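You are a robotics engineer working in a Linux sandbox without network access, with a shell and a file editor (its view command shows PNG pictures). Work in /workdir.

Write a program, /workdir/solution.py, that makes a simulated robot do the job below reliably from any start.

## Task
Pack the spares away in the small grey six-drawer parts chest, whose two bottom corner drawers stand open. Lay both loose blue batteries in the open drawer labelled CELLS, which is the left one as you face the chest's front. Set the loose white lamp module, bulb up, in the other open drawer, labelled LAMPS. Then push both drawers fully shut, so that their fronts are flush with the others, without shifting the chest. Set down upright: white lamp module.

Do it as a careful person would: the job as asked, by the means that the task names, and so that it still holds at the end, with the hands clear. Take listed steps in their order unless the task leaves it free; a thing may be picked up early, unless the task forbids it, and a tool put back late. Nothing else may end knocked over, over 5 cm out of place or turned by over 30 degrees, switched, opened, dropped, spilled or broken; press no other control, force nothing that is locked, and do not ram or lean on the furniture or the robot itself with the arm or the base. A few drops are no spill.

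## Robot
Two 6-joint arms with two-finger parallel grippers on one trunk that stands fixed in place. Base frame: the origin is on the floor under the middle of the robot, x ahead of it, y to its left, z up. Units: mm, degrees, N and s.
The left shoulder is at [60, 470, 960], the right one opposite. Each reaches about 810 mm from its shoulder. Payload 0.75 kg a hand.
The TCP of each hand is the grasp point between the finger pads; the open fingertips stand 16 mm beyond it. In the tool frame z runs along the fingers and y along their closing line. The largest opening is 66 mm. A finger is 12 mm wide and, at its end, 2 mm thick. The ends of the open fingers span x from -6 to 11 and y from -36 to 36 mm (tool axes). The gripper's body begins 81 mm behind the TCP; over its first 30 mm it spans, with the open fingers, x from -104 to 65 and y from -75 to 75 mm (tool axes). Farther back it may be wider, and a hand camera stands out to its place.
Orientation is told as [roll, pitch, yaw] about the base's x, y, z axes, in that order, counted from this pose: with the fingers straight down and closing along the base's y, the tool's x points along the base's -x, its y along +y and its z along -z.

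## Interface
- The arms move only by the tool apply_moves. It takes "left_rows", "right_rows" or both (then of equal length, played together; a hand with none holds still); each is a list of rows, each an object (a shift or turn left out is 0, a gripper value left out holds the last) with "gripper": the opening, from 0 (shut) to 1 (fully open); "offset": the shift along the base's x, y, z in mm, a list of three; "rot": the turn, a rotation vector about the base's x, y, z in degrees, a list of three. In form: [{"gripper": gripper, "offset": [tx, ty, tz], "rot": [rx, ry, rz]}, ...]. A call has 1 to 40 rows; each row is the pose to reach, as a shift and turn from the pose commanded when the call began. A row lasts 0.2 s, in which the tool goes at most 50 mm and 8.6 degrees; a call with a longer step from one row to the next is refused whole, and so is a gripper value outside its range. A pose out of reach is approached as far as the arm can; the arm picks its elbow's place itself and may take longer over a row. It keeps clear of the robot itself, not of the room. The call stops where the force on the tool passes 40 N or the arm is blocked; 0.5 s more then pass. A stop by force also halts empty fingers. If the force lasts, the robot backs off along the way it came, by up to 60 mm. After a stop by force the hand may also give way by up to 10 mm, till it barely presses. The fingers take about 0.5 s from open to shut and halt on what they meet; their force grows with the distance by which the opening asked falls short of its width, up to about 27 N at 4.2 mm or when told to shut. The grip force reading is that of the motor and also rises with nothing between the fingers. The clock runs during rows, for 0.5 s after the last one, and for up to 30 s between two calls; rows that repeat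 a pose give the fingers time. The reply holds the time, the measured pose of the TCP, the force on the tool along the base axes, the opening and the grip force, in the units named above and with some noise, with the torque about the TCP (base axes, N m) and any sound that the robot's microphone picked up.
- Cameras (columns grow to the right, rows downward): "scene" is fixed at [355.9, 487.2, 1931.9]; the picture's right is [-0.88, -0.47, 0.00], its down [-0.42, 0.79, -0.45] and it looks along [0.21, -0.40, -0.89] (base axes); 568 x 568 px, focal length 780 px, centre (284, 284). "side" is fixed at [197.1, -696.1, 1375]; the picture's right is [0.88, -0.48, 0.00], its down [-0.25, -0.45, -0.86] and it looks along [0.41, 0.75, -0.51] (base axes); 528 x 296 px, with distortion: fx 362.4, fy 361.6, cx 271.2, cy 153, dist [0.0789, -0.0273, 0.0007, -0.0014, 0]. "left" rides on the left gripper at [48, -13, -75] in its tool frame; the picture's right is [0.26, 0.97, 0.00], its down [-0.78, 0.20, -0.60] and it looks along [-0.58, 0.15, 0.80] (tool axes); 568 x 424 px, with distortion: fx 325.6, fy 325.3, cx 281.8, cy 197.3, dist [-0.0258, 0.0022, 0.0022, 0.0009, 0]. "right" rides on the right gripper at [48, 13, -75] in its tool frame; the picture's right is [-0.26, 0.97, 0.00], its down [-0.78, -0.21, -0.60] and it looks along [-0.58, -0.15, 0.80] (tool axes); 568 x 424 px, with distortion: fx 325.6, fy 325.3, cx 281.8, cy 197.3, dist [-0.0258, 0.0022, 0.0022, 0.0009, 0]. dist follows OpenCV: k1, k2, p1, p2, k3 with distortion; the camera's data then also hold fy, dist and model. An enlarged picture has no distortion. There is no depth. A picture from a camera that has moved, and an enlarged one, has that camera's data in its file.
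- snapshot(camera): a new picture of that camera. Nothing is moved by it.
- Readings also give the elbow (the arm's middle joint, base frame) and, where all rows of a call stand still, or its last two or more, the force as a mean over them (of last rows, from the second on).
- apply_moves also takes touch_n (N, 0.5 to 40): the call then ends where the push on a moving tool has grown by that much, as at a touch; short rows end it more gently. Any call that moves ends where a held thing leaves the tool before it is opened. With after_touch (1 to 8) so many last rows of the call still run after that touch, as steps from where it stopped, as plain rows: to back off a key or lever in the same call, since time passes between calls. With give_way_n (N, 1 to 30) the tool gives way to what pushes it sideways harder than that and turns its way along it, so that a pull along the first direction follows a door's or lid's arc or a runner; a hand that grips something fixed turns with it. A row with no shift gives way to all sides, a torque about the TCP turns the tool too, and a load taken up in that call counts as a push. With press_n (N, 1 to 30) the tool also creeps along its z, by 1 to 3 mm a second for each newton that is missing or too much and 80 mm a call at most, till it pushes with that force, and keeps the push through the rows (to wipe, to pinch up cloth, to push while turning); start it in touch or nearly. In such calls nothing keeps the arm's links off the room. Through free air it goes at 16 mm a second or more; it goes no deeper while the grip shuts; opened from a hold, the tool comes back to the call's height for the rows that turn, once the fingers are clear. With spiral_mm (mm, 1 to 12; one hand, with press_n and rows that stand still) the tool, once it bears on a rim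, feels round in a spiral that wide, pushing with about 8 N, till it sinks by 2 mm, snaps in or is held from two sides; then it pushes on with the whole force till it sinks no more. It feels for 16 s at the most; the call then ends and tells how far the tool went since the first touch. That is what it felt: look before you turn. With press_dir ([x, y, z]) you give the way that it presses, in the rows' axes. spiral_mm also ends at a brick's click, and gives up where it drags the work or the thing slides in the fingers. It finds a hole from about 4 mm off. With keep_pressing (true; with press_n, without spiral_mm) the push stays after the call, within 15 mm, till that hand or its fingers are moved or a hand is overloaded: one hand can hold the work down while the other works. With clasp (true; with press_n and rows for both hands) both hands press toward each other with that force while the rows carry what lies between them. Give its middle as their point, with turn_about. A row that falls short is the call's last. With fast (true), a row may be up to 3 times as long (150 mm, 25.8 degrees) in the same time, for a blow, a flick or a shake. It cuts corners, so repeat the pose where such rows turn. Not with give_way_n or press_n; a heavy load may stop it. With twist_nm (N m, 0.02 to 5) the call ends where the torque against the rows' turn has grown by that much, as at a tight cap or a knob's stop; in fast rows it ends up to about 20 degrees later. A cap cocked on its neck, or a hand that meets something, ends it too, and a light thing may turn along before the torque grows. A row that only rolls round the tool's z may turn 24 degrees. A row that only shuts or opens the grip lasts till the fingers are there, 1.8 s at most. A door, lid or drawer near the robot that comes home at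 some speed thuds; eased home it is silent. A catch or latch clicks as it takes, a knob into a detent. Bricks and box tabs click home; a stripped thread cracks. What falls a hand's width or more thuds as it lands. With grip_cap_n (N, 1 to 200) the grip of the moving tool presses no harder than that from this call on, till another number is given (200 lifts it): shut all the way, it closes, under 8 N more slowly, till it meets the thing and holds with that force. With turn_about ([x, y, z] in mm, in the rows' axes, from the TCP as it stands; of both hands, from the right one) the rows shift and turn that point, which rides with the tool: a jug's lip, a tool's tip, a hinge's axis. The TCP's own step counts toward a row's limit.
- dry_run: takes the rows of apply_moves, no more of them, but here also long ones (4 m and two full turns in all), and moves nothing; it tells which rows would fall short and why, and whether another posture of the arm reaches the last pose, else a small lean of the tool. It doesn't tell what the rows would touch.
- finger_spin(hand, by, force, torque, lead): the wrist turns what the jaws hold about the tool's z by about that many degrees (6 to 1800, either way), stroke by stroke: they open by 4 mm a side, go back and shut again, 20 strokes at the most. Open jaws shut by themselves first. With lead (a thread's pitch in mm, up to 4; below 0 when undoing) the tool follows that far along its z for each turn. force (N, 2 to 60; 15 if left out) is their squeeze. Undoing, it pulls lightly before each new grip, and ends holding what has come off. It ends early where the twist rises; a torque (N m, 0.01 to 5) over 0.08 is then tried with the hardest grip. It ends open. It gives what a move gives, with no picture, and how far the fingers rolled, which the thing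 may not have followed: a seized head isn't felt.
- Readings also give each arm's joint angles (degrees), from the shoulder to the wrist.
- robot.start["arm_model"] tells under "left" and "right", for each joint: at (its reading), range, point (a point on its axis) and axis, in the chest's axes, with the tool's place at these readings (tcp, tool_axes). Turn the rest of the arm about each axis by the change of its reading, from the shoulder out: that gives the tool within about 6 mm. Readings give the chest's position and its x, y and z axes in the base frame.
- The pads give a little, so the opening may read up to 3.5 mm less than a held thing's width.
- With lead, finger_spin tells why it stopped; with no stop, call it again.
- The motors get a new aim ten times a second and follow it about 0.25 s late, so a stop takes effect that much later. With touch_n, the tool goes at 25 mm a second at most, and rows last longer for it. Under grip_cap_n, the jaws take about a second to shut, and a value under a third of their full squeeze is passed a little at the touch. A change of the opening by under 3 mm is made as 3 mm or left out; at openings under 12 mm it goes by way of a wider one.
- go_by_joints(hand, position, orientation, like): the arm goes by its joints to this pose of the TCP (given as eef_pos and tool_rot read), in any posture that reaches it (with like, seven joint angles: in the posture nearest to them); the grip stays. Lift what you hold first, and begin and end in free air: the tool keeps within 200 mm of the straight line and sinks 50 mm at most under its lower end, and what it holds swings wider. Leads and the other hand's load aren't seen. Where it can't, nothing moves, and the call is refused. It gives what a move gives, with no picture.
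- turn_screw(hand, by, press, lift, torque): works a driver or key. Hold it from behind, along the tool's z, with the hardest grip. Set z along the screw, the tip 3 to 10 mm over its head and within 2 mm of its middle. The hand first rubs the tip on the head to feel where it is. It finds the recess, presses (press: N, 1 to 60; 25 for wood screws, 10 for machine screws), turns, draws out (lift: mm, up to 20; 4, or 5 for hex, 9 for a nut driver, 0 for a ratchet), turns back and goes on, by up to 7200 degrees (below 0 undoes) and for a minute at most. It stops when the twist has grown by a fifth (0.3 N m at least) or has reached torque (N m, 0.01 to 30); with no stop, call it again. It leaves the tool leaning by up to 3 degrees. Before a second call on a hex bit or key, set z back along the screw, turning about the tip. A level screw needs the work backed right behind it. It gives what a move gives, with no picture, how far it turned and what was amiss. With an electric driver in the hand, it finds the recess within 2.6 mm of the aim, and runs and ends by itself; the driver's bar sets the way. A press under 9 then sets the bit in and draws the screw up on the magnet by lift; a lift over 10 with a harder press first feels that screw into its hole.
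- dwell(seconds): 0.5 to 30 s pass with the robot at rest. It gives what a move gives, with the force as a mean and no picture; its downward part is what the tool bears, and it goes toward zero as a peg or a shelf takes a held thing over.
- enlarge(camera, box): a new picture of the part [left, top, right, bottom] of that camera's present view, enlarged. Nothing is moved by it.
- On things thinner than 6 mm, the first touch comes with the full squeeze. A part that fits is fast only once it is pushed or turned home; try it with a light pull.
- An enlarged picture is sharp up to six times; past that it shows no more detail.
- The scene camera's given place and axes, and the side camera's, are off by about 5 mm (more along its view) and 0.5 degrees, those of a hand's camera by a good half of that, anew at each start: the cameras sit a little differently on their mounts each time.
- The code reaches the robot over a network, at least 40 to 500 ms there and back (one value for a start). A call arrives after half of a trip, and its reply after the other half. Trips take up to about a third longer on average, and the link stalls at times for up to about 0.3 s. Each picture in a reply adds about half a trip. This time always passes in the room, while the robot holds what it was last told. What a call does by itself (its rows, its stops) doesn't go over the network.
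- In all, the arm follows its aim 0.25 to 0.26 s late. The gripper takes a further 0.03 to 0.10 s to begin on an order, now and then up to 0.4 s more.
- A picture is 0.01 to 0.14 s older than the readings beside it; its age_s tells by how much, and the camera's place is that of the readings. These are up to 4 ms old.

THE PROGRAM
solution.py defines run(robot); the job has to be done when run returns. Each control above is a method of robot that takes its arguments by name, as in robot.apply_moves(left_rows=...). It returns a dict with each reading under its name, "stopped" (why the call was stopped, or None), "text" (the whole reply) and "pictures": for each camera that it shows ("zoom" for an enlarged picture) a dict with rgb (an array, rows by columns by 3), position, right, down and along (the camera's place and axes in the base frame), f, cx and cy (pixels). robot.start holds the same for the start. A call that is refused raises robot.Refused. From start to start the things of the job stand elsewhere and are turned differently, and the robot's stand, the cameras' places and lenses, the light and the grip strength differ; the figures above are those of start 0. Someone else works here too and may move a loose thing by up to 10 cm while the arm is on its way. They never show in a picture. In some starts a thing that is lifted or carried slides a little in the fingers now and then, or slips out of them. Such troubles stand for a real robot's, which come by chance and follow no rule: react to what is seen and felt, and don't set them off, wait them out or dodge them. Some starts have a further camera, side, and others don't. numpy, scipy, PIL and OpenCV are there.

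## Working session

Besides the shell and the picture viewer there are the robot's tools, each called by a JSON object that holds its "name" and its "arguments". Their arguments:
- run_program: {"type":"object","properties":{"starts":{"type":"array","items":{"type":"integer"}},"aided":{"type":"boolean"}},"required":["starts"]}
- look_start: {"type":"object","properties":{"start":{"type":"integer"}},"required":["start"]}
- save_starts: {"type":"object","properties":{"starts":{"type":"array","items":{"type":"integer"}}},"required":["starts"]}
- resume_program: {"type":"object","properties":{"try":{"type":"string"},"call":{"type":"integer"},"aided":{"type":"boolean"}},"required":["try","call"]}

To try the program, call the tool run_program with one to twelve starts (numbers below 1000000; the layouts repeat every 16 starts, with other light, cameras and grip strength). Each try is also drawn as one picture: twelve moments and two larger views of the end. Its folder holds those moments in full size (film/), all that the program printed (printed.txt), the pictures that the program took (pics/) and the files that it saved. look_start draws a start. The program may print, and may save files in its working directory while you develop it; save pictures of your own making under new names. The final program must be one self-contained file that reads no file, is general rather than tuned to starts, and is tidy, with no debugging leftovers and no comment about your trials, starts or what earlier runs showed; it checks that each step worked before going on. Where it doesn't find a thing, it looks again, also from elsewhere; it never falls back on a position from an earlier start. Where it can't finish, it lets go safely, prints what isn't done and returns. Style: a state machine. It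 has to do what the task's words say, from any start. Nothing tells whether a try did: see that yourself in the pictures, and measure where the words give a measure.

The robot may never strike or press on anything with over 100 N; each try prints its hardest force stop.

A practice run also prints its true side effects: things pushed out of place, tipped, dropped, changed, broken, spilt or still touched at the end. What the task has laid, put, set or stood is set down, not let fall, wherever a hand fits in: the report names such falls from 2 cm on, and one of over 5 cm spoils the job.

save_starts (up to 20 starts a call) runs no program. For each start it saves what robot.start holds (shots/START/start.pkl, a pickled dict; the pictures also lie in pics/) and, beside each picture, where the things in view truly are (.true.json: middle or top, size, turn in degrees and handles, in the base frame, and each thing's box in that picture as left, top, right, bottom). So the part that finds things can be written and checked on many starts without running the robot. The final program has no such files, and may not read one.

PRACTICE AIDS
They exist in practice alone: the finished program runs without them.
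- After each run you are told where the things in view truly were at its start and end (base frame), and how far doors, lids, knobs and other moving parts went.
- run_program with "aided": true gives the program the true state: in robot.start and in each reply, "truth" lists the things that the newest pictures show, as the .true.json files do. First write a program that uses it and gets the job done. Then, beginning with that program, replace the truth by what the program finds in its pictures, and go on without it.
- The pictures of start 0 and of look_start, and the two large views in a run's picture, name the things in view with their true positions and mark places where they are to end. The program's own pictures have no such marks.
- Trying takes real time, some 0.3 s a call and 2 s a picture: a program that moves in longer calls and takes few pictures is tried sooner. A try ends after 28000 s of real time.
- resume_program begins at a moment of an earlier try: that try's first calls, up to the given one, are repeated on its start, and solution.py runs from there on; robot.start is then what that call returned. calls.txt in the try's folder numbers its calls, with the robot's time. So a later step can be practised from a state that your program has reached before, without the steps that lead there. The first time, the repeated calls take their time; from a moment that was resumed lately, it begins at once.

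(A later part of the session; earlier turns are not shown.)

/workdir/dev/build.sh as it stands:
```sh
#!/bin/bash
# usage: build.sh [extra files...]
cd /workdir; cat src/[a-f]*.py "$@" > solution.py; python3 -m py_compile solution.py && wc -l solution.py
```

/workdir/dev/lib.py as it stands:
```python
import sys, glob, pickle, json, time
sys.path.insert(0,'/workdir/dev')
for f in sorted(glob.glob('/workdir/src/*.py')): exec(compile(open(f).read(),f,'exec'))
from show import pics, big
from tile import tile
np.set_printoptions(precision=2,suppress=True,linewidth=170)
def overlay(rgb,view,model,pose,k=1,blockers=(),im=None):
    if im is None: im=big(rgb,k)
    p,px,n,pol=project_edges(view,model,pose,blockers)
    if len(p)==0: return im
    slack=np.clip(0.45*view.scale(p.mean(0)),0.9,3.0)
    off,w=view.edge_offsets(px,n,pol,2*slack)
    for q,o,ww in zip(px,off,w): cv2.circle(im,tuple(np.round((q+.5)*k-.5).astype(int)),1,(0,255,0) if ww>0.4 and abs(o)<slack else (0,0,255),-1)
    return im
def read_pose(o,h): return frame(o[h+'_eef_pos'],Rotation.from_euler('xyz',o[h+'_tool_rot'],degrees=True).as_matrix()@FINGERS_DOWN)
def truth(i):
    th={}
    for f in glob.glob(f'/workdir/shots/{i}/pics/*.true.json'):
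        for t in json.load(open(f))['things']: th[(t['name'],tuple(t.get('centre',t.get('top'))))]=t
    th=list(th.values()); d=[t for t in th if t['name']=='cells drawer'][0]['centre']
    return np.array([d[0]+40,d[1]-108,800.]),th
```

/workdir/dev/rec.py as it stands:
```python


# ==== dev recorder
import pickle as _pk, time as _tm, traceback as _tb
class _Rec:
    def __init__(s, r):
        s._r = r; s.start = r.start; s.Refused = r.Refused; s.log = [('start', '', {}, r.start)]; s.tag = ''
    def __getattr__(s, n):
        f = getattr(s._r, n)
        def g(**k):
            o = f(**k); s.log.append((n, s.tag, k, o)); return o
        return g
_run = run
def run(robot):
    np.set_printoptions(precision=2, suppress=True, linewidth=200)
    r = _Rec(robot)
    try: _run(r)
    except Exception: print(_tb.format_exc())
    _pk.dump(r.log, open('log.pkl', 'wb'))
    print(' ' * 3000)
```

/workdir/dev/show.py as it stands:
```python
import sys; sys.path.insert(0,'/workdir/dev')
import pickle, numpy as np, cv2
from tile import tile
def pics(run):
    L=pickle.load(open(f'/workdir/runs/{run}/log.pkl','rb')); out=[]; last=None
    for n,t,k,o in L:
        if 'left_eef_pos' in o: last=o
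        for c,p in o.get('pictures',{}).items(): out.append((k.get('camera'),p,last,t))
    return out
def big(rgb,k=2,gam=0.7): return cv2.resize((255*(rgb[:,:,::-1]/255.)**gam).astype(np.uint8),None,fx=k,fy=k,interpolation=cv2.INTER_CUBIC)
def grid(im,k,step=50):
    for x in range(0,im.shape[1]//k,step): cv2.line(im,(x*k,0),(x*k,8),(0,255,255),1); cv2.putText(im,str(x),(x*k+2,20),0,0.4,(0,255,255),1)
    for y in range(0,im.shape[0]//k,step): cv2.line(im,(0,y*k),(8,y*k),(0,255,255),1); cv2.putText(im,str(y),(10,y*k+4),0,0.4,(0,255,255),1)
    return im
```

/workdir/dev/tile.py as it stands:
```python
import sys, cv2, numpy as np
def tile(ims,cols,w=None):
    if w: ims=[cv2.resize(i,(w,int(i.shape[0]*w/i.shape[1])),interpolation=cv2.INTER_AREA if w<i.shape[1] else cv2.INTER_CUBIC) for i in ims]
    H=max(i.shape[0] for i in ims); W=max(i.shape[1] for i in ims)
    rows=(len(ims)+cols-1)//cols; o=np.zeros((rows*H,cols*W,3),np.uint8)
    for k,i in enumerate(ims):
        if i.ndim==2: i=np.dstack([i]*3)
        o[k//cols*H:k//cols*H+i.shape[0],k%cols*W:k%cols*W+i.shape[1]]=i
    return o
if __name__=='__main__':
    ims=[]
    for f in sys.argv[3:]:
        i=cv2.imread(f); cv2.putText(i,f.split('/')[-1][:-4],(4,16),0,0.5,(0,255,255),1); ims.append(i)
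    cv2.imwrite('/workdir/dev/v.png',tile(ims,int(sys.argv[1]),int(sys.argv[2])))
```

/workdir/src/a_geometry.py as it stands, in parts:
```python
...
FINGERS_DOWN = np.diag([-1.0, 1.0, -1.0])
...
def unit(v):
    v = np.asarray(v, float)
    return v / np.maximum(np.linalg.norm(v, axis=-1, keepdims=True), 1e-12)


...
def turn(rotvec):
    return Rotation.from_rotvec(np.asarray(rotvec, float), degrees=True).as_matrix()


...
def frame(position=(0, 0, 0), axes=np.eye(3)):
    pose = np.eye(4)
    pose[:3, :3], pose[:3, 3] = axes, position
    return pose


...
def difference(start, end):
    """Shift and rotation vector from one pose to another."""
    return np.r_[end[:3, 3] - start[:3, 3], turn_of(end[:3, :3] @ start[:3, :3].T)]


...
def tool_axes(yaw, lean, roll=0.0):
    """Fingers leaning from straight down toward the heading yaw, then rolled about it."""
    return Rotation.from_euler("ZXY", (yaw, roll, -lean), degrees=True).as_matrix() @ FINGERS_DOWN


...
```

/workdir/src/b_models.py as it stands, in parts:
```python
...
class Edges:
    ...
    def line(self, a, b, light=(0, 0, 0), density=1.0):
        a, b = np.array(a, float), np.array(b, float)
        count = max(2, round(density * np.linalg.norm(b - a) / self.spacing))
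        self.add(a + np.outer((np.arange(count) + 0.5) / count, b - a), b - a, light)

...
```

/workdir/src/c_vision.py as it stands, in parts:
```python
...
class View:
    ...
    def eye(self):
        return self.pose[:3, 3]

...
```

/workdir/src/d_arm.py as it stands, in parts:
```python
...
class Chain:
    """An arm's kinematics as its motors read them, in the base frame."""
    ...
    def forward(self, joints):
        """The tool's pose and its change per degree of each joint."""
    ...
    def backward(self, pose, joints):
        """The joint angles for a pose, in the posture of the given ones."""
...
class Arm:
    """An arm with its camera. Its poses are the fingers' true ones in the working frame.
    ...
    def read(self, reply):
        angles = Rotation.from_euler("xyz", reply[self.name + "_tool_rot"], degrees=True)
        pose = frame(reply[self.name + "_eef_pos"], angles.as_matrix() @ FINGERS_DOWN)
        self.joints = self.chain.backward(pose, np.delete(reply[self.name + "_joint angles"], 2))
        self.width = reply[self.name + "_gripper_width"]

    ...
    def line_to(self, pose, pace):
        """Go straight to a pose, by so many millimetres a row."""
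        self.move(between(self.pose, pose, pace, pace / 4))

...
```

{"name": "run_program", "arguments": {"starts": [0,3], "aided": true}}

```text
start 0: the program ran to its end; ended at 114 s after 60 calls; force stops 1, the hardest at 40 N; side effects: none; picture: runs/006_start0/film.png
truly, at the start (base frame, mm): battery middle [694.0, 248.0, 807.0], turned 6.0 degrees; inside of the cells drawer top [600.0, 108.0, 808.0], turned -90.0 degrees; battery middle [741.0, 300.0, 807.0], turned 65.0 degrees; lamp module middle [595.0, -324.0, 816.0], turned -154.0 degrees; inside of the lamps drawer top [600.0, -108.0, 808.0], turned -90.0 degrees; cells drawer middle [615.0, 108.0, 821.0], slid to 120.0 (shut 0.0, open 125.0); lamps drawer middle [615.0, -108.0, 821.0], slid to 120.0 (shut 0.0, open 125.0)
truly, at the end (base frame, mm): battery middle [692.0, 244.0, 807.0], turned 8.0 degrees; inside of the cells drawer top [600.0, 108.0, 808.0], turned -90.0 degrees; battery middle [741.0, 300.0, 807.0], turned 65.0 degrees; lamp module middle [595.0, -324.0, 816.0], turned -154.0 degrees; inside of the lamps drawer top [600.0, -108.0, 808.0], turned -90.0 degrees; cells drawer middle [615.0, 108.0, 821.0], slid to 120.0 (shut 0.0, open 125.0); lamps drawer middle [615.0, -108.0, 821.0], slid to 120.0 (shut 0.0, open 125.0); battery middle [882.0, -367.0, 819.0], turned 0.0 degrees; links drawer middle [735.0, 108.0, 883.0], slid to 0.0 (shut 0.0, open 125.0); battery middle [882.0, -386.0, 819.0], turned 180.0 degrees; battery holder middle [882.0, -387.0, 815.0], turned 0.0 degrees; five-stud link middle [854.0, -463.0, 817.0], turned 0.0 degrees; leds drawer middle [735.0, -108.0, 883.0], slid to 0.0 (shut 0.0, open 125.0); short link middle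 [924.0, -407.0, 817.0], turned 0.0 degrees; fuse module middle [882.0, -519.0, 810.0], turned 0.0 degrees; lamp module middle [966.0, -435.0, 828.0], turned 0.0 degrees
truly, parts that move: cells drawer slides from 0 (shut) to 125 (open) mm: 120 at the start, 120 to 120 on the way, 120 at the end; lamps drawer slides from 0 (shut) to 125 (open) mm: 120 at the start, 120 to 120 on the way, 120 at the end; links drawer slides from 0 (shut) to 125 (open) mm: 0 at the start, 0 to 0 on the way, 0 at the end; fuses drawer slides from 0 (shut) to 125 (open) mm: 0 at the start, 0 to 0 on the way, 0 at the end; resistors drawer slides from 0 (shut) to 125 (open) mm: 0 at the start, 0 to 0 on the way, 0 at the end; leds drawer slides from 0 (shut) to 125 (open) mm: 0 at the start, 0 to 0 on the way, 0 at the end

start 3: the program ran to its end; ended at 161 s after 79 calls; force stops 0; side effects: none; picture: runs/006_start3/film.png
truly, at the start (base frame, mm): battery middle [500.0, 387.0, 807.0], turned 164.0 degrees; inside of the cells drawer top [550.0, 158.0, 808.0], turned -90.0 degrees; battery middle [711.0, 298.0, 807.0], turned -18.0 degrees; lamp module middle [579.0, -193.0, 816.0], turned -123.0 degrees; inside of the lamps drawer top [550.0, -58.0, 808.0], turned -90.0 degrees; cells drawer middle [565.0, 158.0, 821.0], slid to 120.0 (shut 0.0, open 125.0); lamps drawer middle [565.0, -58.0, 821.0], slid to 120.0 (shut 0.0, open 125.0); links drawer middle [685.0, 158.0, 883.0], slid to 0.0 (shut 0.0, open 125.0); fuses drawer middle [685.0, 50.0, 883.0], slid to 0.0 (shut 0.0, open 125.0); parts chest middle [690.0, 50.0, 864.0], turned -90.0 degrees; leds drawer middle [685.0, -58.0, 883.0], slid to 0.0 (shut 0.0, open 125.0); resistors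 drawer middle [685.0, 50.0, 821.0], slid to 0.0 (shut 0.0, open 125.0)
truly, at the end (base frame, mm): battery middle [500.0, 387.0, 807.0], turned 164.0 degrees; inside of the cells drawer top [550.0, 158.0, 808.0], turned -90.0 degrees; battery middle [711.0, 298.0, 807.0], turned -18.0 degrees; lamp module middle [579.0, -193.0, 816.0], turned -123.0 degrees; inside of the lamps drawer top [550.0, -58.0, 808.0], turned -90.0 degrees; cells drawer middle [565.0, 158.0, 821.0], slid to 120.0 (shut 0.0, open 125.0); lamps drawer middle [565.0, -58.0, 821.0], slid to 120.0 (shut 0.0, open 125.0); links drawer middle [685.0, 158.0, 883.0], slid to 0.0 (shut 0.0, open 125.0); battery middle [832.0, -317.0, 819.0], turned 0.0 degrees; leds drawer middle [685.0, -58.0, 883.0], slid to 0.0 (shut 0.0, open 125.0); battery middle [832.0, -336.0, 819.0], turned 180.0 degrees; battery holder middle [832.0, -337.0, 815.0], turned 0.0 degrees; five-stud link middle [804.0, -413.0, 817.0], turned 0.0 degrees; short link middle [874.0, -357.0, 817.0], turned 0.0 degrees; lead middle [910.0, 247.0, 843.0]; jack plug middle [925.0, 279.0, 835.0], turned 0.0 degrees
truly, parts that move: cells drawer slides from 0 (shut) to 125 (open) mm: 120 at the start, 120 to 120 on the way, 120 at the end; lamps drawer slides from 0 (shut) to 125 (open) mm: 120 at the start, 120 to 120 on the way, 120 at the end; links drawer slides from 0 (shut) to 125 (open) mm: 0 at the start, 0 to 0 on the way, 0 at the end; fuses drawer slides from 0 (shut) to 125 (open) mm: 0 at the start, 0 to 0 on the way, 0 at the end; leds drawer slides from 0 (shut) to 125 (open) mm: 0 at the start, 0 to 0 on the way, 0 at the end; resistors drawer slides from 0 (shut) to 125 (open) mm: 0 at the start, 0 to 0 on the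 way, 0 at the end
```

```bash
cd /workdir; cat runs/006_start0/printed.txt runs/006_start3/printed.txt | cut -c1-220
```

```text
left lost [-0.05  1.97 -1.29  0.32 -0.68 -0.16] [ 0.13  1.4  -0.34  0.15 -0.46  0.  ]
 cam [ 0.03  1.89 -0.49 -0.1  -0.39  0.05] 0.99 152
 view 0 ctl [ 0.94  0.27 -3.5 ] fit [-5.17 -0.07 -1.62  1.82  0.12 -0.53] 0.88 478 t1.7
 view 1 ctl [-1.8  -2.18  9.33] fit [ 0.29 -2.08  0.52  0.06 -0.18  0.11] 0.94 518 t1.6
 view 2 ctl [ -1.73   1.33 -13.73] fit [-0.93 -1.82  1.43  0.15  0.06 -0.19] 0.84 417 t1.2
 view 3 ctl [ 1.75  3.07 -3.2 ] fit [-0.67  0.26  0.23  0.1  -0.07  0.03] 0.9 368 t1.5
 err [-0.63  0.35 -0.1   1.35 -1.34  0.05  3.85  0.92  4.46  3.02  0.03  0.84  0.14 -0.15 -0.  ] misfit 0.76
right lost [ 0.03  2.52 -1.86  0.18 -0.87  0.04] [ 0.13  1.69 -0.48  0.04 -0.33  0.15]
 cam [ 2.1   0.15  0.28 -0.22 -0.34 -0.06] 0.99 154
 view 0 ctl [ -0.2   -2.33 -10.  ] fit [-15.32   6.96  -6.11   1.3   -4.06   0.98] 0.87 387 t1.7
 view 1 ctl [ 0.36  4.07 19.14] fit [-2.43  1.38  1.88 -0.76 -0.35 -0.12] 0.92 532 t1.6
 view 2 ctl [ -3.8   -0.18 -16.62] fit [ 0.9   1.53  0.97 -0.01  0.39  0.19] 0.89 467 t1.3
 view 3 ctl [ 1.55 -2.36 -3.21] fit [-0.36 -1.28  0.49 -0.07 -0.04  0.09] 0.83 356 t1.4
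 err [-0.45  0.18 -0.16  1.78  3.59  0.64 21.59 -3.72  2.94  1.36  0.98  1.11  0.03  0.12  0.03] misfit 0.81
l [ -4.8   1.2 -13.9] [ 0.6  3.6 -3.3] [-1.3 -0.7  0.1] [-1.2 -0.8 -0. ] [ 0.6 -1.2 -0. ] [2.7 0.7 5.4]
l [1.6 0.8 1.4] [-1.4 -2.1 -4.8] [-4.3  1.4 -3.3] [ 0.8  0.1 -0.2] [1.3 0.9 0.2] [ 3.3 -1.6 11.3]
l [ 2.   0.8 -0.8] [-4.5 -1.6 -7. ] [0.8 2.8 2.5] [-0.3  1.7 -1.7] [-1.  -0.1 -3.3] [ 2.1 -2.8  5. ]
l [-14.7  31.  -19.2] [-27.   10.2 -25.6] [-28.6   1.3  -6. ] [-16.5   6.6  29.9] [-27.5   9.9 -35.6] [-20.4   7.   -6. ]
Traceback (most recent call last):
  File "solution.py", line 906, in run
    try: _run(r)
         ~~~~^^^
  File "solution.py", line 888, in run
    a.line_to(Q, 8); out.append(difference(Q, a.pose)[:3])
    ~~~~~~~~~^^^^^^
  File "solution.py", line 775, in line_to
    self.move(between(self.pose, pose, pace, pace / 4))
    ~~~~~~~~~^^^^^^^^^^^^^^^^^^^^^^^^^^^^^^^^^^^^^^^^^^
  File "solution.py", line 771, in move
    self.drive(commands, rest)
    ~~~~~~~~~~^^^^^^^^^^^^^^^^
  File "solution.py", line 756, in drive
    raise Blocked(reply["stopped"])
<run_path>.Blocked: stopped in row 2 (right hand): the force on the tool passed its limit at 40 N (the readings are from after the stop); the commanded pose is now the measured one

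                                                                                                                                                                                                                            
left lost [ 0.15  1.71 -0.73  0.22 -0.41  0.03] [0.15 1.16 0.22 0.1  0.02 0.12]
 cam [ 3.21 -0.72 -2.61  0.2  -0.41  0.17] 1.0 153
 view 0 ctl [-0.06  1.64 -1.9 ] fit [ 4.37 11.37 -2.62  3.11  0.4   1.  ] 0.84 523 t1.7
 view 1 ctl [-0.97 -1.11  9.15] fit [ 1.69 -0.77 -0.06 -0.23 -0.19  0.17] 0.9 532 t1.8
 view 2 ctl [-1.34  0.34 -6.48] fit [ 1.89 -2.5   2.38  0.2   0.26 -0.22] 0.78 459 t1.4
 view 3 ctl [-1.21  2.43 -4.23] fit [-0.46 -0.05 -0.2   0.14 -0.16  0.08] 0.88 368 t1.8
 err [ 0.08  0.29 -0.33  1.89 -2.19 -1.03 -3.79 -1.57  3.92  1.5  -2.92  1.39  0.23 -0.    0.04] misfit 1.76
right lost [-0.01  1.68 -0.75  0.4  -0.31 -0.12] [ 0.02  1.16  0.08  0.16 -0.07  0.17]
 cam [ 4.88 -0.88  3.75  0.14 -0.03 -0.33] 1.0 154
 view 0 ctl [-0.84 -0.97 -3.1 ] fit [-1.5  16.4  -5.02 -0.89 -2.8   0.91] 0.9 400 t1.8
 view 1 ctl [ 0.22 -1.64  7.61] fit [-0.58  1.57  0.87 -0.4  -0.01 -0.2 ] 0.96 511 t1.5
 view 2 ctl [-1.61  0.92 -7.12] fit [-1.4   3.8   0.58 -0.17  0.1   0.1 ] 0.89 444 t1.5
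 view 3 ctl [ 1.89 -2.94 -4.29] fit [-1.05 -0.92  0.49 -0.09  0.07  0.1 ] 0.86 343 t1.5
 err [ -1.24  -0.29   0.59   2.72   0.84  -0.21   3.02 -11.19   2.93   3.66  -0.02   1.05  -0.16  -0.14  -0.01] misfit 0.67
l [ -6.1   1.1 -10.6] [-1.9  1.  -1.2] [ 0.1 -0.2  1.1] [ 0.6  0.2 -1.4] [ 2.1 -0.4  0.1] [ 0.2 -1.   2.9]
l [ 1.7 -1.  -2.1] [-2.5  1.2  1.2] [-2.3  1.6 -3.5] [ 1.2 -0.2  0.8] [ 1.6 -0.2  2.2] [ 1.8 -0.7  3.3]
l [2.  0.7 0.3] [-1.8 -0.7 -0.3] [-1.5  0.3 -0.9] [-1.3  0.6 -1.1] [-1.1 -0.2 -2.3] [2.3 0.8 1.6]
l [ 1.6  0.7 -3.3] [-0.8 -0.2  3.8] [-3.  -0.3 -3.2] [ 0.2 -1.4 -1. ] [1.3 0.4 0.1] [ 0.5 -0.6  0.3]
r [-1.1 -1.5 -9.7] [-1.2  0.5  0.5] [-0.8 -2.3 -1.8] [ 1.1 -2.6  0. ] [ 0.   0.2 -0.9] [2.7 1.6 6.6]
r [1.1 2.5 6.8] [-1.3 -0.7 -5.4] [-4.4 -2.1 -2.5] [ 0.4  1.3 -0.2] [2.4 0.7 2.5] [ 2.4 -0.   3.1]
r [-2.1  1.1 -7.4] [ 0.2 -3.1 -1.7] [-2.8  0.9  0.6] [1.2 2.  0.2] [1.7 0.5 1.3] [1.1 0.6 2.1]
r [ 1.7 -3.1 -2.7] [-3.6  0.2 -0.3] [-2.5  2.2 -1.2] [ 1.4 -0.2 -0.3] [ 2.4 -1.3  1. ] [-0.3  0.7  0.8]
                                                                                                                                                                                                                            
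```

```bash
cd /workdir; cat > dev/an3.py <<'E'
exec(open('/workdir/dev/lib.py').read())
def series(run,h,cmd0=None):
    L=pickle.load(open(f'/workdir/runs/{run}/log.pkl','rb')); st=L[0][3]
    C=Chain(st['arm_model'][h],frame(st['chest position'])); cmd=read_pose(st,h) if cmd0 is None else cmd0; q=C.rest; out=[]
    for n,t,k,o in L[1:]:
        if n=='go_by_joints' and k['hand']==h:
            cmd=frame(k['position'],Rotation.from_euler('xyz',k['orientation'],degrees=True).as_matrix()@FINGERS_DOWN)
        elif n=='apply_moves' and h+'_rows' in k:
            r=k[h+'_rows'][-1]; cmd=frame(cmd[:3,3]+r['offset'],turn(r['rot'])@cmd[:3,:3])
        else: continue
        qm=C.backward(read_pose(o,h),np.delete(o[h+'_joint angles'],2))
        if o['stopped']: cmd=read_pose(o,h)
        qc=C.backward(cmd,qm); out.append((qm,qm-q,qc-qm,len(k.get(h+'_rows',[])),o,t)); q=qm
    return C,out
if __name__=='__main__' and len(sys.argv)>2:
    C,out=series(sys.argv[1],sys.argv[2])
    f=lambda a,n=2:' '.join('%6.*f'%(n,x) for x in a)
    for qm,dq,lag,n,o,t in out: print('%2d'%n,'q',f(qm[[1,2,4]],0),'| dq',f(dq),'| lag',f(lag),'| F',f(o[sys.argv[2]+'_ft_force'],0))
E
python3 dev/an3.py 006_start3 left
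```

```text
 7 q    -21    119     83 | dq -22.96 -25.63  31.10   0.30  -5.26 -22.86 | lag   0.02  -0.77   0.79  -0.27  -0.79  -0.05 | F     12     -4      5
 9 q     23     76     71 | dq   0.23  44.61 -43.35  -3.05 -12.38   0.31 | lag   0.24   0.43  -0.87  -0.51   0.47   0.28 | F     -6      3      1
 7 q     19     70     75 | dq   2.87  -4.62  -5.60   3.86   4.41   3.60 | lag   0.36  -1.85  -0.39  -0.41   0.11   0.68 | F      9     -3     -3
 7 q     22     76     70 | dq  -2.70   3.58   6.45  -3.57  -4.81  -3.94 | lag  -0.05   0.86  -0.72  -0.57   0.52   0.33 | F      2     -2      7
 7 q     18     72     74 | dq   2.70  -4.68  -4.57   3.80   3.96   3.76 | lag   0.21  -1.57  -0.99  -0.28   0.55   0.46 | F      1      1     -8
 9 q     22     73     85 | dq  23.95   4.55   1.05  -2.05  10.96  22.91 | lag   0.12   0.73  -1.27   0.24   0.91   0.03 | F    -14     14     -5
12 q     12    107     45 | dq  -1.88 -10.16  34.17 -13.62 -39.67  -8.44 | lag  -0.15  -1.13  -0.33  -0.41   0.02   0.12 | F     12    -13     -1
13 q     22     88     62 | dq -27.36   9.63 -18.90  23.62  16.07 -74.34 | lag   0.39   0.38  -0.16  -1.05  -0.81   0.90 | F    -14      3     -1
18 q     29     85     47 | dq  25.72   7.20  -3.09 -32.90 -14.93  82.26 | lag   0.47   1.04  -1.79  -0.47   1.38   0.92 | F    -13     12     -0
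 8 q     15     96     52 | dq -19.20 -13.73  10.90  12.64   5.41 -15.82 | lag   0.18  -1.55   0.18  -0.71   0.14   0.79 | F     15     -6     -3
15 q     37     65     69 | dq -10.49  21.82 -31.03  19.39  17.13 -64.65 | lag   0.28   0.47  -0.99  -1.13  -0.14   0.77 | F    -21      3     -3
 5 q     39     63     68 | dq   0.78   2.47  -1.62  -1.35  -1.58   0.77 | lag   0.48   0.37  -0.87  -1.03  -0.75   0.71 | F    -21      6      0
 8 q     44     63     62 | dq   0.63   4.69  -0.38   0.82  -5.15  -0.34 | lag   0.51   0.34  -0.61  -1.01  -0.82   0.76 | F    -18      4      2
 3 q     44     63     62 | dq  -0.00   0.28  -0.05  -0.14  -0.21   0.04 | lag   0.52   0.23  -0.71  -1.35  -0.46   0.94 | F    -22      5      1
 4 q     45     63     62 | dq   0.09   0.10  -0.47  -0.23   0.11   0.14 | lag   0.43  -2.25  -0.60  -1.20  -0.13   0.87 | F      5     -0     -7
 3 q     44     63     63 | dq   0.05  -0.33   0.03   0.13   0.64  -0.08 | lag   0.38  -2.14  -0.27  -0.89  -0.53   0.74 | F      3     -1     -8
18 q     33     72     54 | dq   0.05 -10.89   9.90 -23.98  -9.10  66.81 | lag   0.12  -1.79  -1.23  -0.30   1.05   0.47 | F      8     -1     -6
 6 q     35     72     51 | dq  -1.19   2.13  -0.03   2.05  -2.68  -0.92 | lag  -0.04   0.86  -1.28  -0.22   0.56   0.39 | F     -8     -0      4
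 8 q     43     68     48 | dq  -0.86   7.22  -4.19  -0.00  -2.92  -0.59 | lag   0.12   0.67  -1.44  -0.71   0.33   0.72 | F    -19      4      2
 4 q     43     68     48 | dq   0.16  -0.12  -0.35  -0.28  -0.51   0.56 | lag   0.38  -1.53  -1.75  -0.69   0.82   0.56 | F      9     -1     -6
 3 q     43     68     48 | dq  -0.02   0.02  -0.35   0.10   0.40  -0.51 | lag   0.40  -1.56  -1.40  -0.78   0.81   0.66 | F     -4      1     -8
 3 q     43     67     48 | dq   0.14  -0.05  -0.06  -0.40   0.07   0.39 | lag   0.26  -1.52  -1.00  -0.46   0.74   0.65 | F     14     -2     -4
10 q     33     71     69 | dq   2.26  -9.96   3.34   0.77  20.32  20.26 | lag   0.19  -1.60  -0.97   0.38   0.96   0.14 | F     18     -3     -3
 7 q     34     72     65 | dq  -0.60   1.85   1.51   0.77  -3.11  -0.20 | lag  -0.11   0.80  -0.90   0.20   0.64  -0.11 | F     -8      1      2
 8 q     39     72     60 | dq  -1.03   4.84   0.17  -0.30  -5.15  -0.30 | lag  -0.03   0.73  -0.91  -0.35   0.48   0.37 | F     -2     -0      4
 3 q     39     73     60 | dq   0.14   0.02   0.07  -0.59  -0.12   0.37 | lag   0.17   0.79  -1.25  -0.05   0.60   0.36 | F    -13      2      2
 3 q     39     72     60 | dq  -0.00   0.18  -0.12   0.28  -0.00   0.15 | lag  -0.13   0.68  -1.48   0.23   0.68   0.24 | F    -20      4      1
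 4 q     40     72     60 | dq  -0.19   0.07  -0.86   0.09   0.33  -0.28 | lag   0.00  -1.80  -1.03   0.15   0.48   0.21 | F     10     -1     -5
 7 q     46     48     75 | dq   7.52   6.27 -23.44  -0.08  14.84  -4.42 | lag   0.33   0.90  -2.01  -0.20   1.28   0.12 | F    -28     11     -4
 5 q     47     48     73 | dq  -0.32   1.54   0.36  -0.12  -2.01   0.08 | lag   0.04   1.23  -1.96  -0.23   1.04   0.38 | F     -6      1      4
 9 q     52     48     69 | dq  -0.77   5.16  -0.22  -0.35  -4.62   0.52 | lag  -0.11   1.49  -3.10   0.02   1.68  -0.08 | F    -22      8      2
 3 q     53     46     70 | dq  -0.11   0.74  -1.89   0.49   0.90  -0.45 | lag  -0.16   1.36  -2.99   0.03   1.70  -0.29 | F    -28      9     -0
 4 q     53     46     70 | dq  -0.03   0.05  -0.21  -0.54   0.10  -0.04 | lag  -0.13  -1.14  -2.85   0.07   1.67  -0.39 | F     -1      1     -8
 3 q     53     46     70 | dq   0.03  -0.13   0.17   0.27  -0.00   0.03 | lag  -0.16  -1.32  -2.46   0.35   1.49  -0.39 | F     26     -9     -3
```

```bash
cd /workdir; cat > dev/exp2.py <<'E'
def run(robot):
    for h, s in (("left", 1),):
        a = Arm(robot, h)
        a.line_to(frame((290, s * 400, 1020), FINGERS_DOWN), 40)
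        for P in (frame((560, s * 300, 880), tool_axes(0, 20)), frame((720, s * 320, 880), tool_axes(-15 * s, 32))):
            o = robot.go_by_joints(hand=h, position=P[:3, 3].tolist(), orientation=Rotation.from_matrix(P[:3, :3] @ FINGERS_DOWN).as_euler("xyz", degrees=True).tolist())
            print(o["text"][:200].replace("\n", " "))
            a.read(o); q = a.chain.backward(P, a.joints); cmd = P
            def to(q, n=1):
                nonlocal cmd
                T = a.chain.forward(q)[0]; d = difference(cmd, T); cmd = T
                a.read(robot.apply_moves(**{h + "_rows": [dict(offset=d[:3].tolist(), rot=d[3:].tolist())] * n}))
            robot.tag = "hold"
            for k in range(4): to(q)
            for j, step in ((1, 0.4), (2, 0.25), (4, 0.2), (0, 0.15), (3, 0.2)):
                robot.tag = "j%d" % j
                for sg, n in ((-1, 6), (1, 11), (-1, 11)):
                    for k in range(n):
                        q = q + sg * step * np.eye(6)[j]; to(q)
                for k in range(2): to(q)
E
dev/build.sh dev/exp2.py dev/rec.py
```

```text
894 solution.py
```

{"name": "run_program", "arguments": {"starts": [3], "aided": true}}

```text
start 3: the program ran to its end; ended at 305 s after 311 calls; force stops 0; side effects: none; picture: runs/007_start3/film.png
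truly, at the start (base frame, mm): battery middle [500.0, 387.0, 807.0], turned 164.0 degrees; inside of the cells drawer top [550.0, 158.0, 808.0], turned -90.0 degrees; battery middle [711.0, 298.0, 807.0], turned -18.0 degrees; lamp module middle [579.0, -193.0, 816.0], turned -123.0 degrees; inside of the lamps drawer top [550.0, -58.0, 808.0], turned -90.0 degrees; cells drawer middle [565.0, 158.0, 821.0], slid to 120.0 (shut 0.0, open 125.0); lamps drawer middle [565.0, -58.0, 821.0], slid to 120.0 (shut 0.0, open 125.0); links drawer middle [685.0, 158.0, 883.0], slid to 0.0 (shut 0.0, open 125.0); fuses drawer middle [685.0, 50.0, 883.0], slid to 0.0 (shut 0.0, open 125.0); parts chest middle [690.0, 50.0, 864.0], turned -90.0 degrees; leds drawer middle [685.0, -58.0, 883.0], slid to 0.0 (shut 0.0, open 125.0); resistors drawer middle [685.0, 50.0, 821.0], slid to 0.0 (shut 0.0, open 125.0)
truly, at the end (base frame, mm): battery middle [500.0, 387.0, 807.0], turned 164.0 degrees; inside of the cells drawer top [550.0, 158.0, 808.0], turned -90.0 degrees; battery middle [711.0, 298.0, 807.0], turned -18.0 degrees; lamp module middle [579.0, -193.0, 816.0], turned -123.0 degrees; inside of the lamps drawer top [550.0, -58.0, 808.0], turned -90.0 degrees; cells drawer middle [565.0, 158.0, 821.0], slid to 120.0 (shut 0.0, open 125.0); lamps drawer middle [565.0, -58.0, 821.0], slid to 120.0 (shut 0.0, open 125.0); links drawer middle [685.0, 158.0, 883.0], slid to 0.0 (shut 0.0, open 125.0); lead middle [910.0, 247.0, 843.0]; jack plug middle [925.0, 279.0, 835.0], turned 0.0 degrees; power pack middle [936.0, 257.0, 816.0], turned 0.0 degrees; short link middle [963.0, 286.0, 810.0], turned 0.0 degrees; short link middle [977.0, 328.0, 817.0], turned 0.0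 degrees; lower medium link middle [977.0, 314.0, 810.0], turned 0.0 degrees; tapped resistor middle [977.0, 370.0, 810.0], turned 0.0 degrees; slide switch module middle [977.0, 230.0, 817.0], turned 0.0 degrees
truly, parts that move: cells drawer slides from 0 (shut) to 125 (open) mm: 120 at the start, 120 to 120 on the way, 120 at the end; lamps drawer slides from 0 (shut) to 125 (open) mm: 120 at the start, 120 to 120 on the way, 120 at the end; links drawer slides from 0 (shut) to 125 (open) mm: 0 at the start, 0 to 0 on the way, 0 at the end; fuses drawer slides from 0 (shut) to 125 (open) mm: 0 at the start, 0 to 0 on the way, 0 at the end; leds drawer slides from 0 (shut) to 125 (open) mm: 0 at the start, 0 to 0 on the way, 0 at the end; resistors drawer slides from 0 (shut) to 125 (open) mm: 0 at the start, 0 to 0 on the way, 0 at the end
```

```bash
cd /workdir; cat runs/007_start3/printed.txt | cut -c1-220 | head -5; python3 -c "import matplotlib; print(matplotlib.__version__)"; cat > dev/plot.py <<'E'
import numpy as np, cv2
def plot(series,w=800,h=200,title='',ylim=None):
    im=np.full((h,w,3),255,np.uint8); allv=np.concatenate([np.asarray(s,float) for s in series]); lo,hi=ylim or (allv.min(),allv.max()); hi+=1e-6
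    cols=[(200,0,0),(0,0,220),(0,150,0),(0,140,220),(160,0,160),(100,100,100)]
    Y=lambda v:(h-8-(np.asarray(v)-lo)/(hi-lo)*(h-24)).astype(int)
    st=10**np.floor(np.log10(hi-lo)); st=st/2 if (hi-lo)/st<4 else st
    for v in np.arange(np.ceil(lo/st),np.floor(hi/st)+1)*st: cv2.line(im,(0,int(Y(v))),(w,int(Y(v))),(225,225,225)); cv2.putText(im,'%g'%round(v,3),(0,int(Y(v))),0,0.35,(0,0,0))
    for s,c in zip(series,cols):
        X=(30+np.arange(len(s))*(w-35)/max(1,len(s)-1)).astype(int); P=np.c_[X,Y(s)]
        cv2.polylines(im,[P.astype(np.int32)],False,c); [cv2.circle(im,tuple(map(int,p)),1,c,-1) for p in P]
    cv2.putText(im,title,(40,11),0,0.4,(0,0,0)); return im
E
cat > dev/t2.py <<'E'
__name__='x'; exec(open('/workdir/dev/an3.py').read())
from plot import plot
C,out=series('007_start3','left'); out=out[1:]
n=len(out)//2; ims=[]
for j in range(5):
    for part in (out[:n],out[n:]):
        qm=np.array([o[0] for o in part]); lag=np.array([o[2] for o in part]); q0=(qm+lag)[0]
        ims.append(plot([qm[:,j]+lag[:,j]-q0[j],qm[:,j]-q0[j],lag[:,j]],title='j%d q=%.0f cmd(blue) meas(red) lag(green)'%(j,q0[j])))
cv2.imwrite('dev/v.png',tile(ims,2))
E
python3 dev/t2.py
```

```text
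time_s: 4.0 left_eef_pos: [554.3, 303.5, 873.6] left_tool_rot: [0.4, -18.5, 0.1] left_ft_force: [-14.5, 6.1, 2.0] left_moment: [0.14, 0.38, 0.05] left_gripper_width: 66.1 left_gripper_force: 0.0 left_
time_s: 155.3 left_eef_pos: [715.3, 319.8, 869.1] left_tool_rot: [-0.1, -30.7, -14.9] left_ft_force: [-26.7, 5.5, 0.4] left_moment: [0.1, 0.12, 0.01] left_gripper_width: 66.1 left_gripper_force: 0.0 l
                                                                                                                                                                                                                            Traceback (most recent call last):
  File "<string>", line 1, in <module>
    import matplotlib; print(matplotlib.__version__)
    ^^^^^^^^^^^^^^^^^
ModuleNotFoundError: No module named 'matplotlib'
```

View /workdir/dev/v.png

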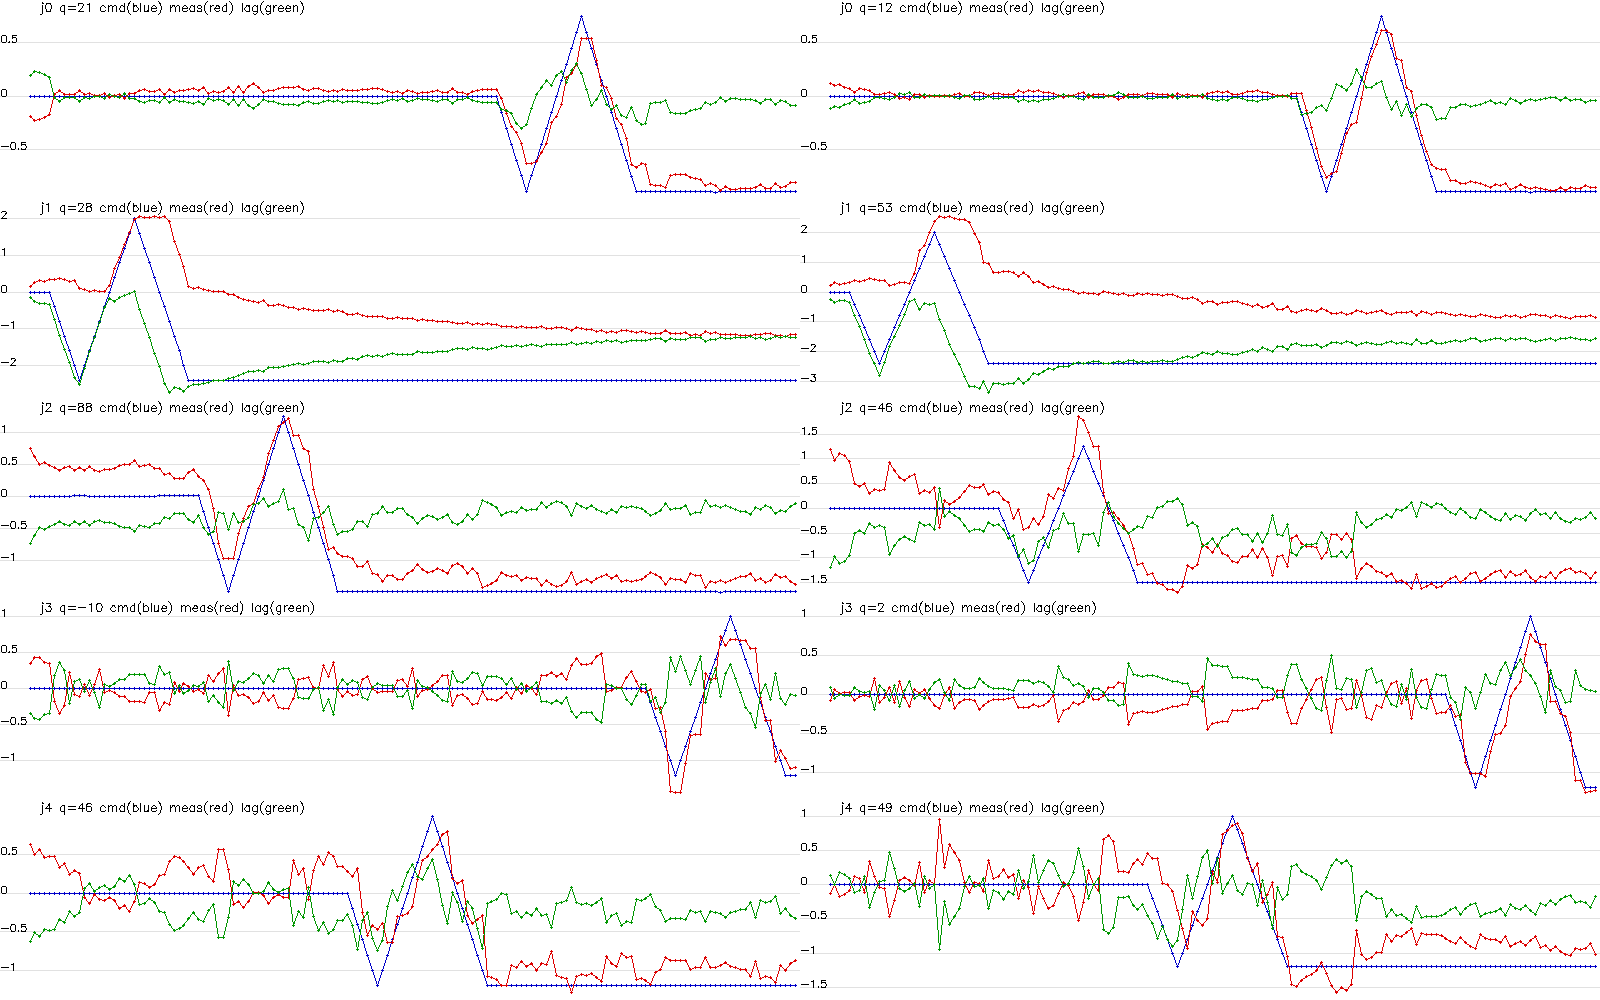

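```bash
cd /workdir; cat > dev/t2.py <<'E'
__name__='x'; exec(open('/workdir/dev/an3.py').read())
from plot import plot
C,out=series('007_start3','left'); out=out[1:]
n=len(out)//2; ims=[]
for part in (out[:n],out[n:]):
    qm=np.array([o[0] for o in part]); lag=np.array([o[2] for o in part]); J=C.forward(qm[0])[1]
    l2=lag.copy(); l2[:,1]=0; e=-l2@J.T
    ims.append(plot(list(e[:,:3].T),title='xyz err without shoulder',h=260)); ims.append(plot(list(e[:,3:].T),title='rot err without shoulder',h=260))
    ims.append(plot(list(np.array([o[4]['left_ft_force'] for o in part]).T),title='F',h=260))
    raw=np.array([np.delete(o[4]['left_joint angles'],2) for o in part]); ims.append(plot(list((raw-qm).T),title='raw joints - ik',h=260))
cv2.imwrite('dev/v.png',tile(ims,2))
E
python3 dev/t2.py
```

```text
(no output)
```

View /workdir/dev/v.png

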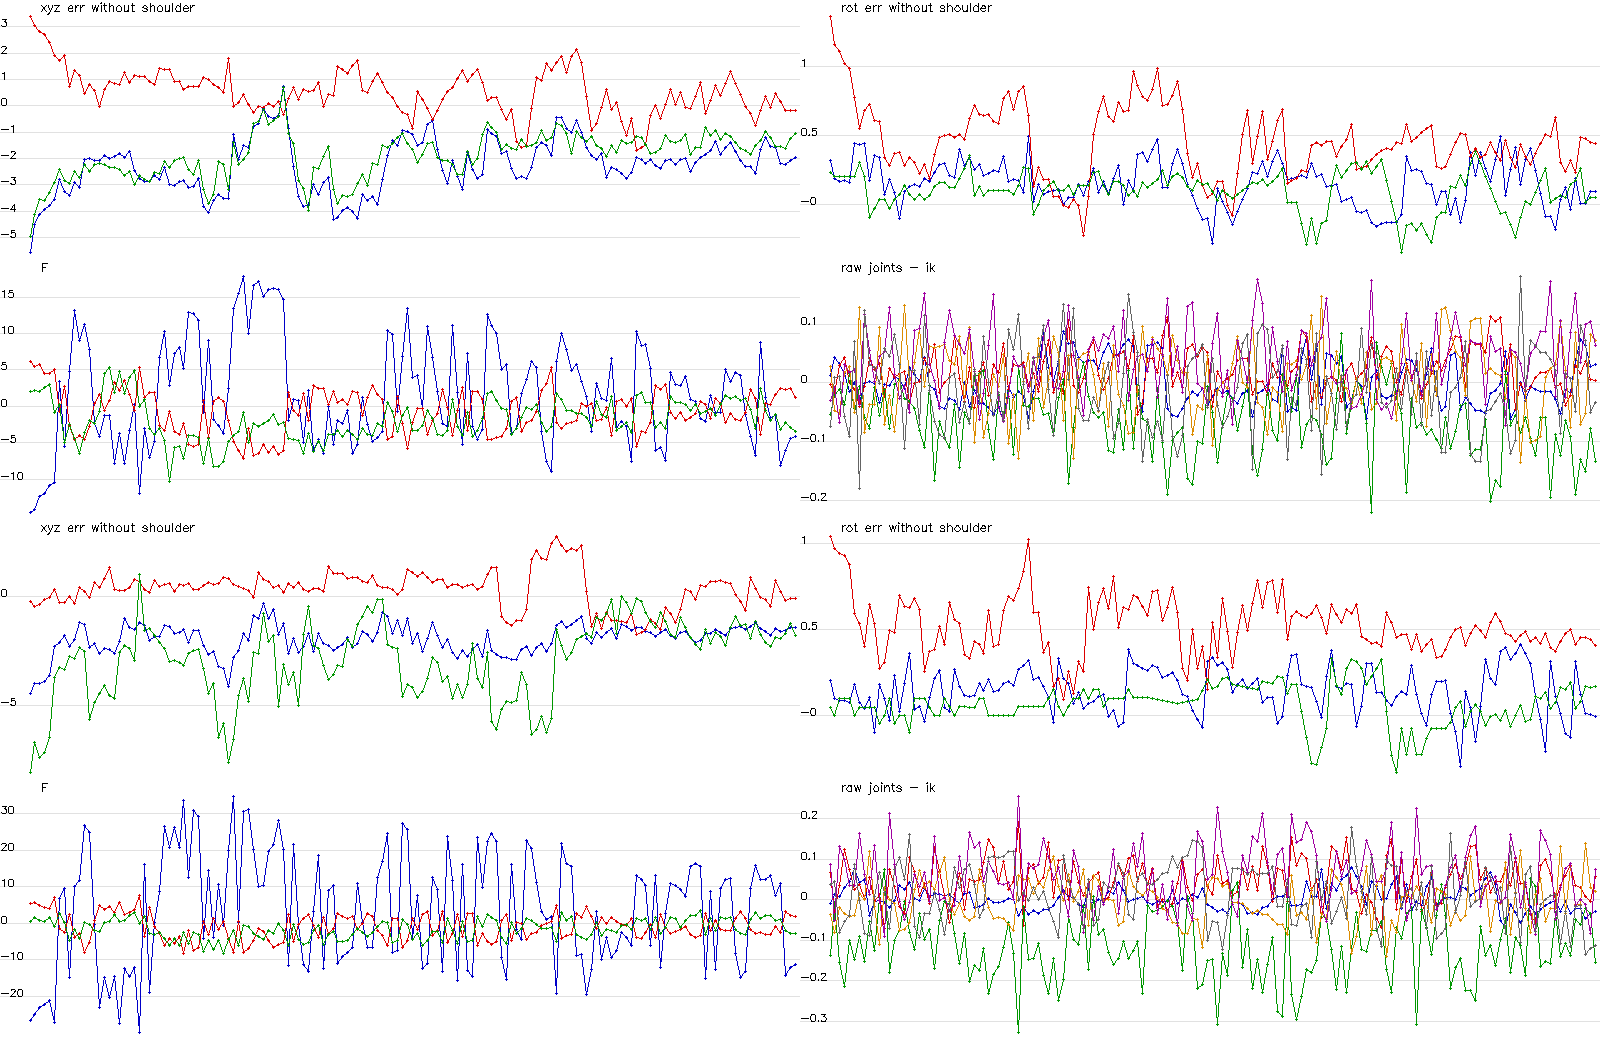

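```bash
cd /workdir; cat > dev/t3.py <<'E'
__name__='x'; exec(open('/workdir/dev/an3.py').read())
for run,h in (('006_start0','left'),('006_start0','right'),('006_start3','left'),('006_start3','right')):
    C,out=series(run,h); s=[]
    for qm,dq,lag,n,o,t in out:
        T=read_pose(o,h); w=T[:3,3]-200*T[:3,2]-C.shoulder; d=np.linalg.norm(w); F=np.array(o[h+'_ft_force']); hh=np.sqrt(max(1,303**2-d*d/4))
        s.append((d,np.linalg.norm(F),abs(F@unit(w))*hh/1000,F[2]*d/1000,bool(o['stopped'])))
    s.sort(); print(run,h,' '.join('%d:%d(%.1f)%s'%(a,b,c,'S'*e) for a,b,c,_,e in s[-22:]))
E
python3 dev/t3.py
```

```text
006_start0 left 579:17(1.5) 581:32(2.6) 582:8(0.2) 582:24(2.0) 583:8(0.4) 585:16(1.2) 588:30(2.2) 590:31(2.2) 590:32(2.2) 593:5(0.2) 596:32(1.7) 598:3(0.0) 598:17(0.8) 599:28(1.3) 600:13(0.5) 601:30(1.1) 602:35(1.2) 604:20(0.5) 605:17(0.3) 605:7(0.1) 605:8(0.1) 605:9(0.0)
006_start0 right 361:14(3.3) 462:22(4.1) 489:22(3.6) 512:22(3.7) 540:24(3.3) 566:10(1.0) 571:31(3.2) 576:10(0.8) 580:32(2.8) 581:8(0.1) 591:38(2.5) 596:23(1.3) 599:37(1.6) 600:33(1.3) 602:17(0.6)S
006_start3 left 521:19(3.0) 521:8(1.1) 522:8(0.6) 523:11(1.4) 525:18(2.5) 527:10(1.0) 532:19(2.7) 533:10(1.2) 534:8(0.7) 534:15(2.0) 540:21(2.9) 544:21(2.8) 544:18(2.3) 545:22(2.9) 546:8(0.3) 546:8(0.5) 574:7(0.5) 574:23(2.2) 574:30(2.9) 577:29(2.7) 577:28(2.5) 577:8(0.2)
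006_start3 right 527:18(2.7) 528:19(2.9) 529:13(1.5) 529:12(1.5) 533:6(0.9) 534:7(0.2) 534:17(2.4) 535:20(2.8) 541:19(2.5) 543:21(2.8) 543:8(0.6) 543:7(0.2) 545:7(0.5) 547:19(2.5) 549:8(0.5) 569:13(1.4) 574:26(2.6) 576:14(1.3) 578:27(2.4) 579:28(2.5) 580:26(2.3) 582:16(1.4)
```

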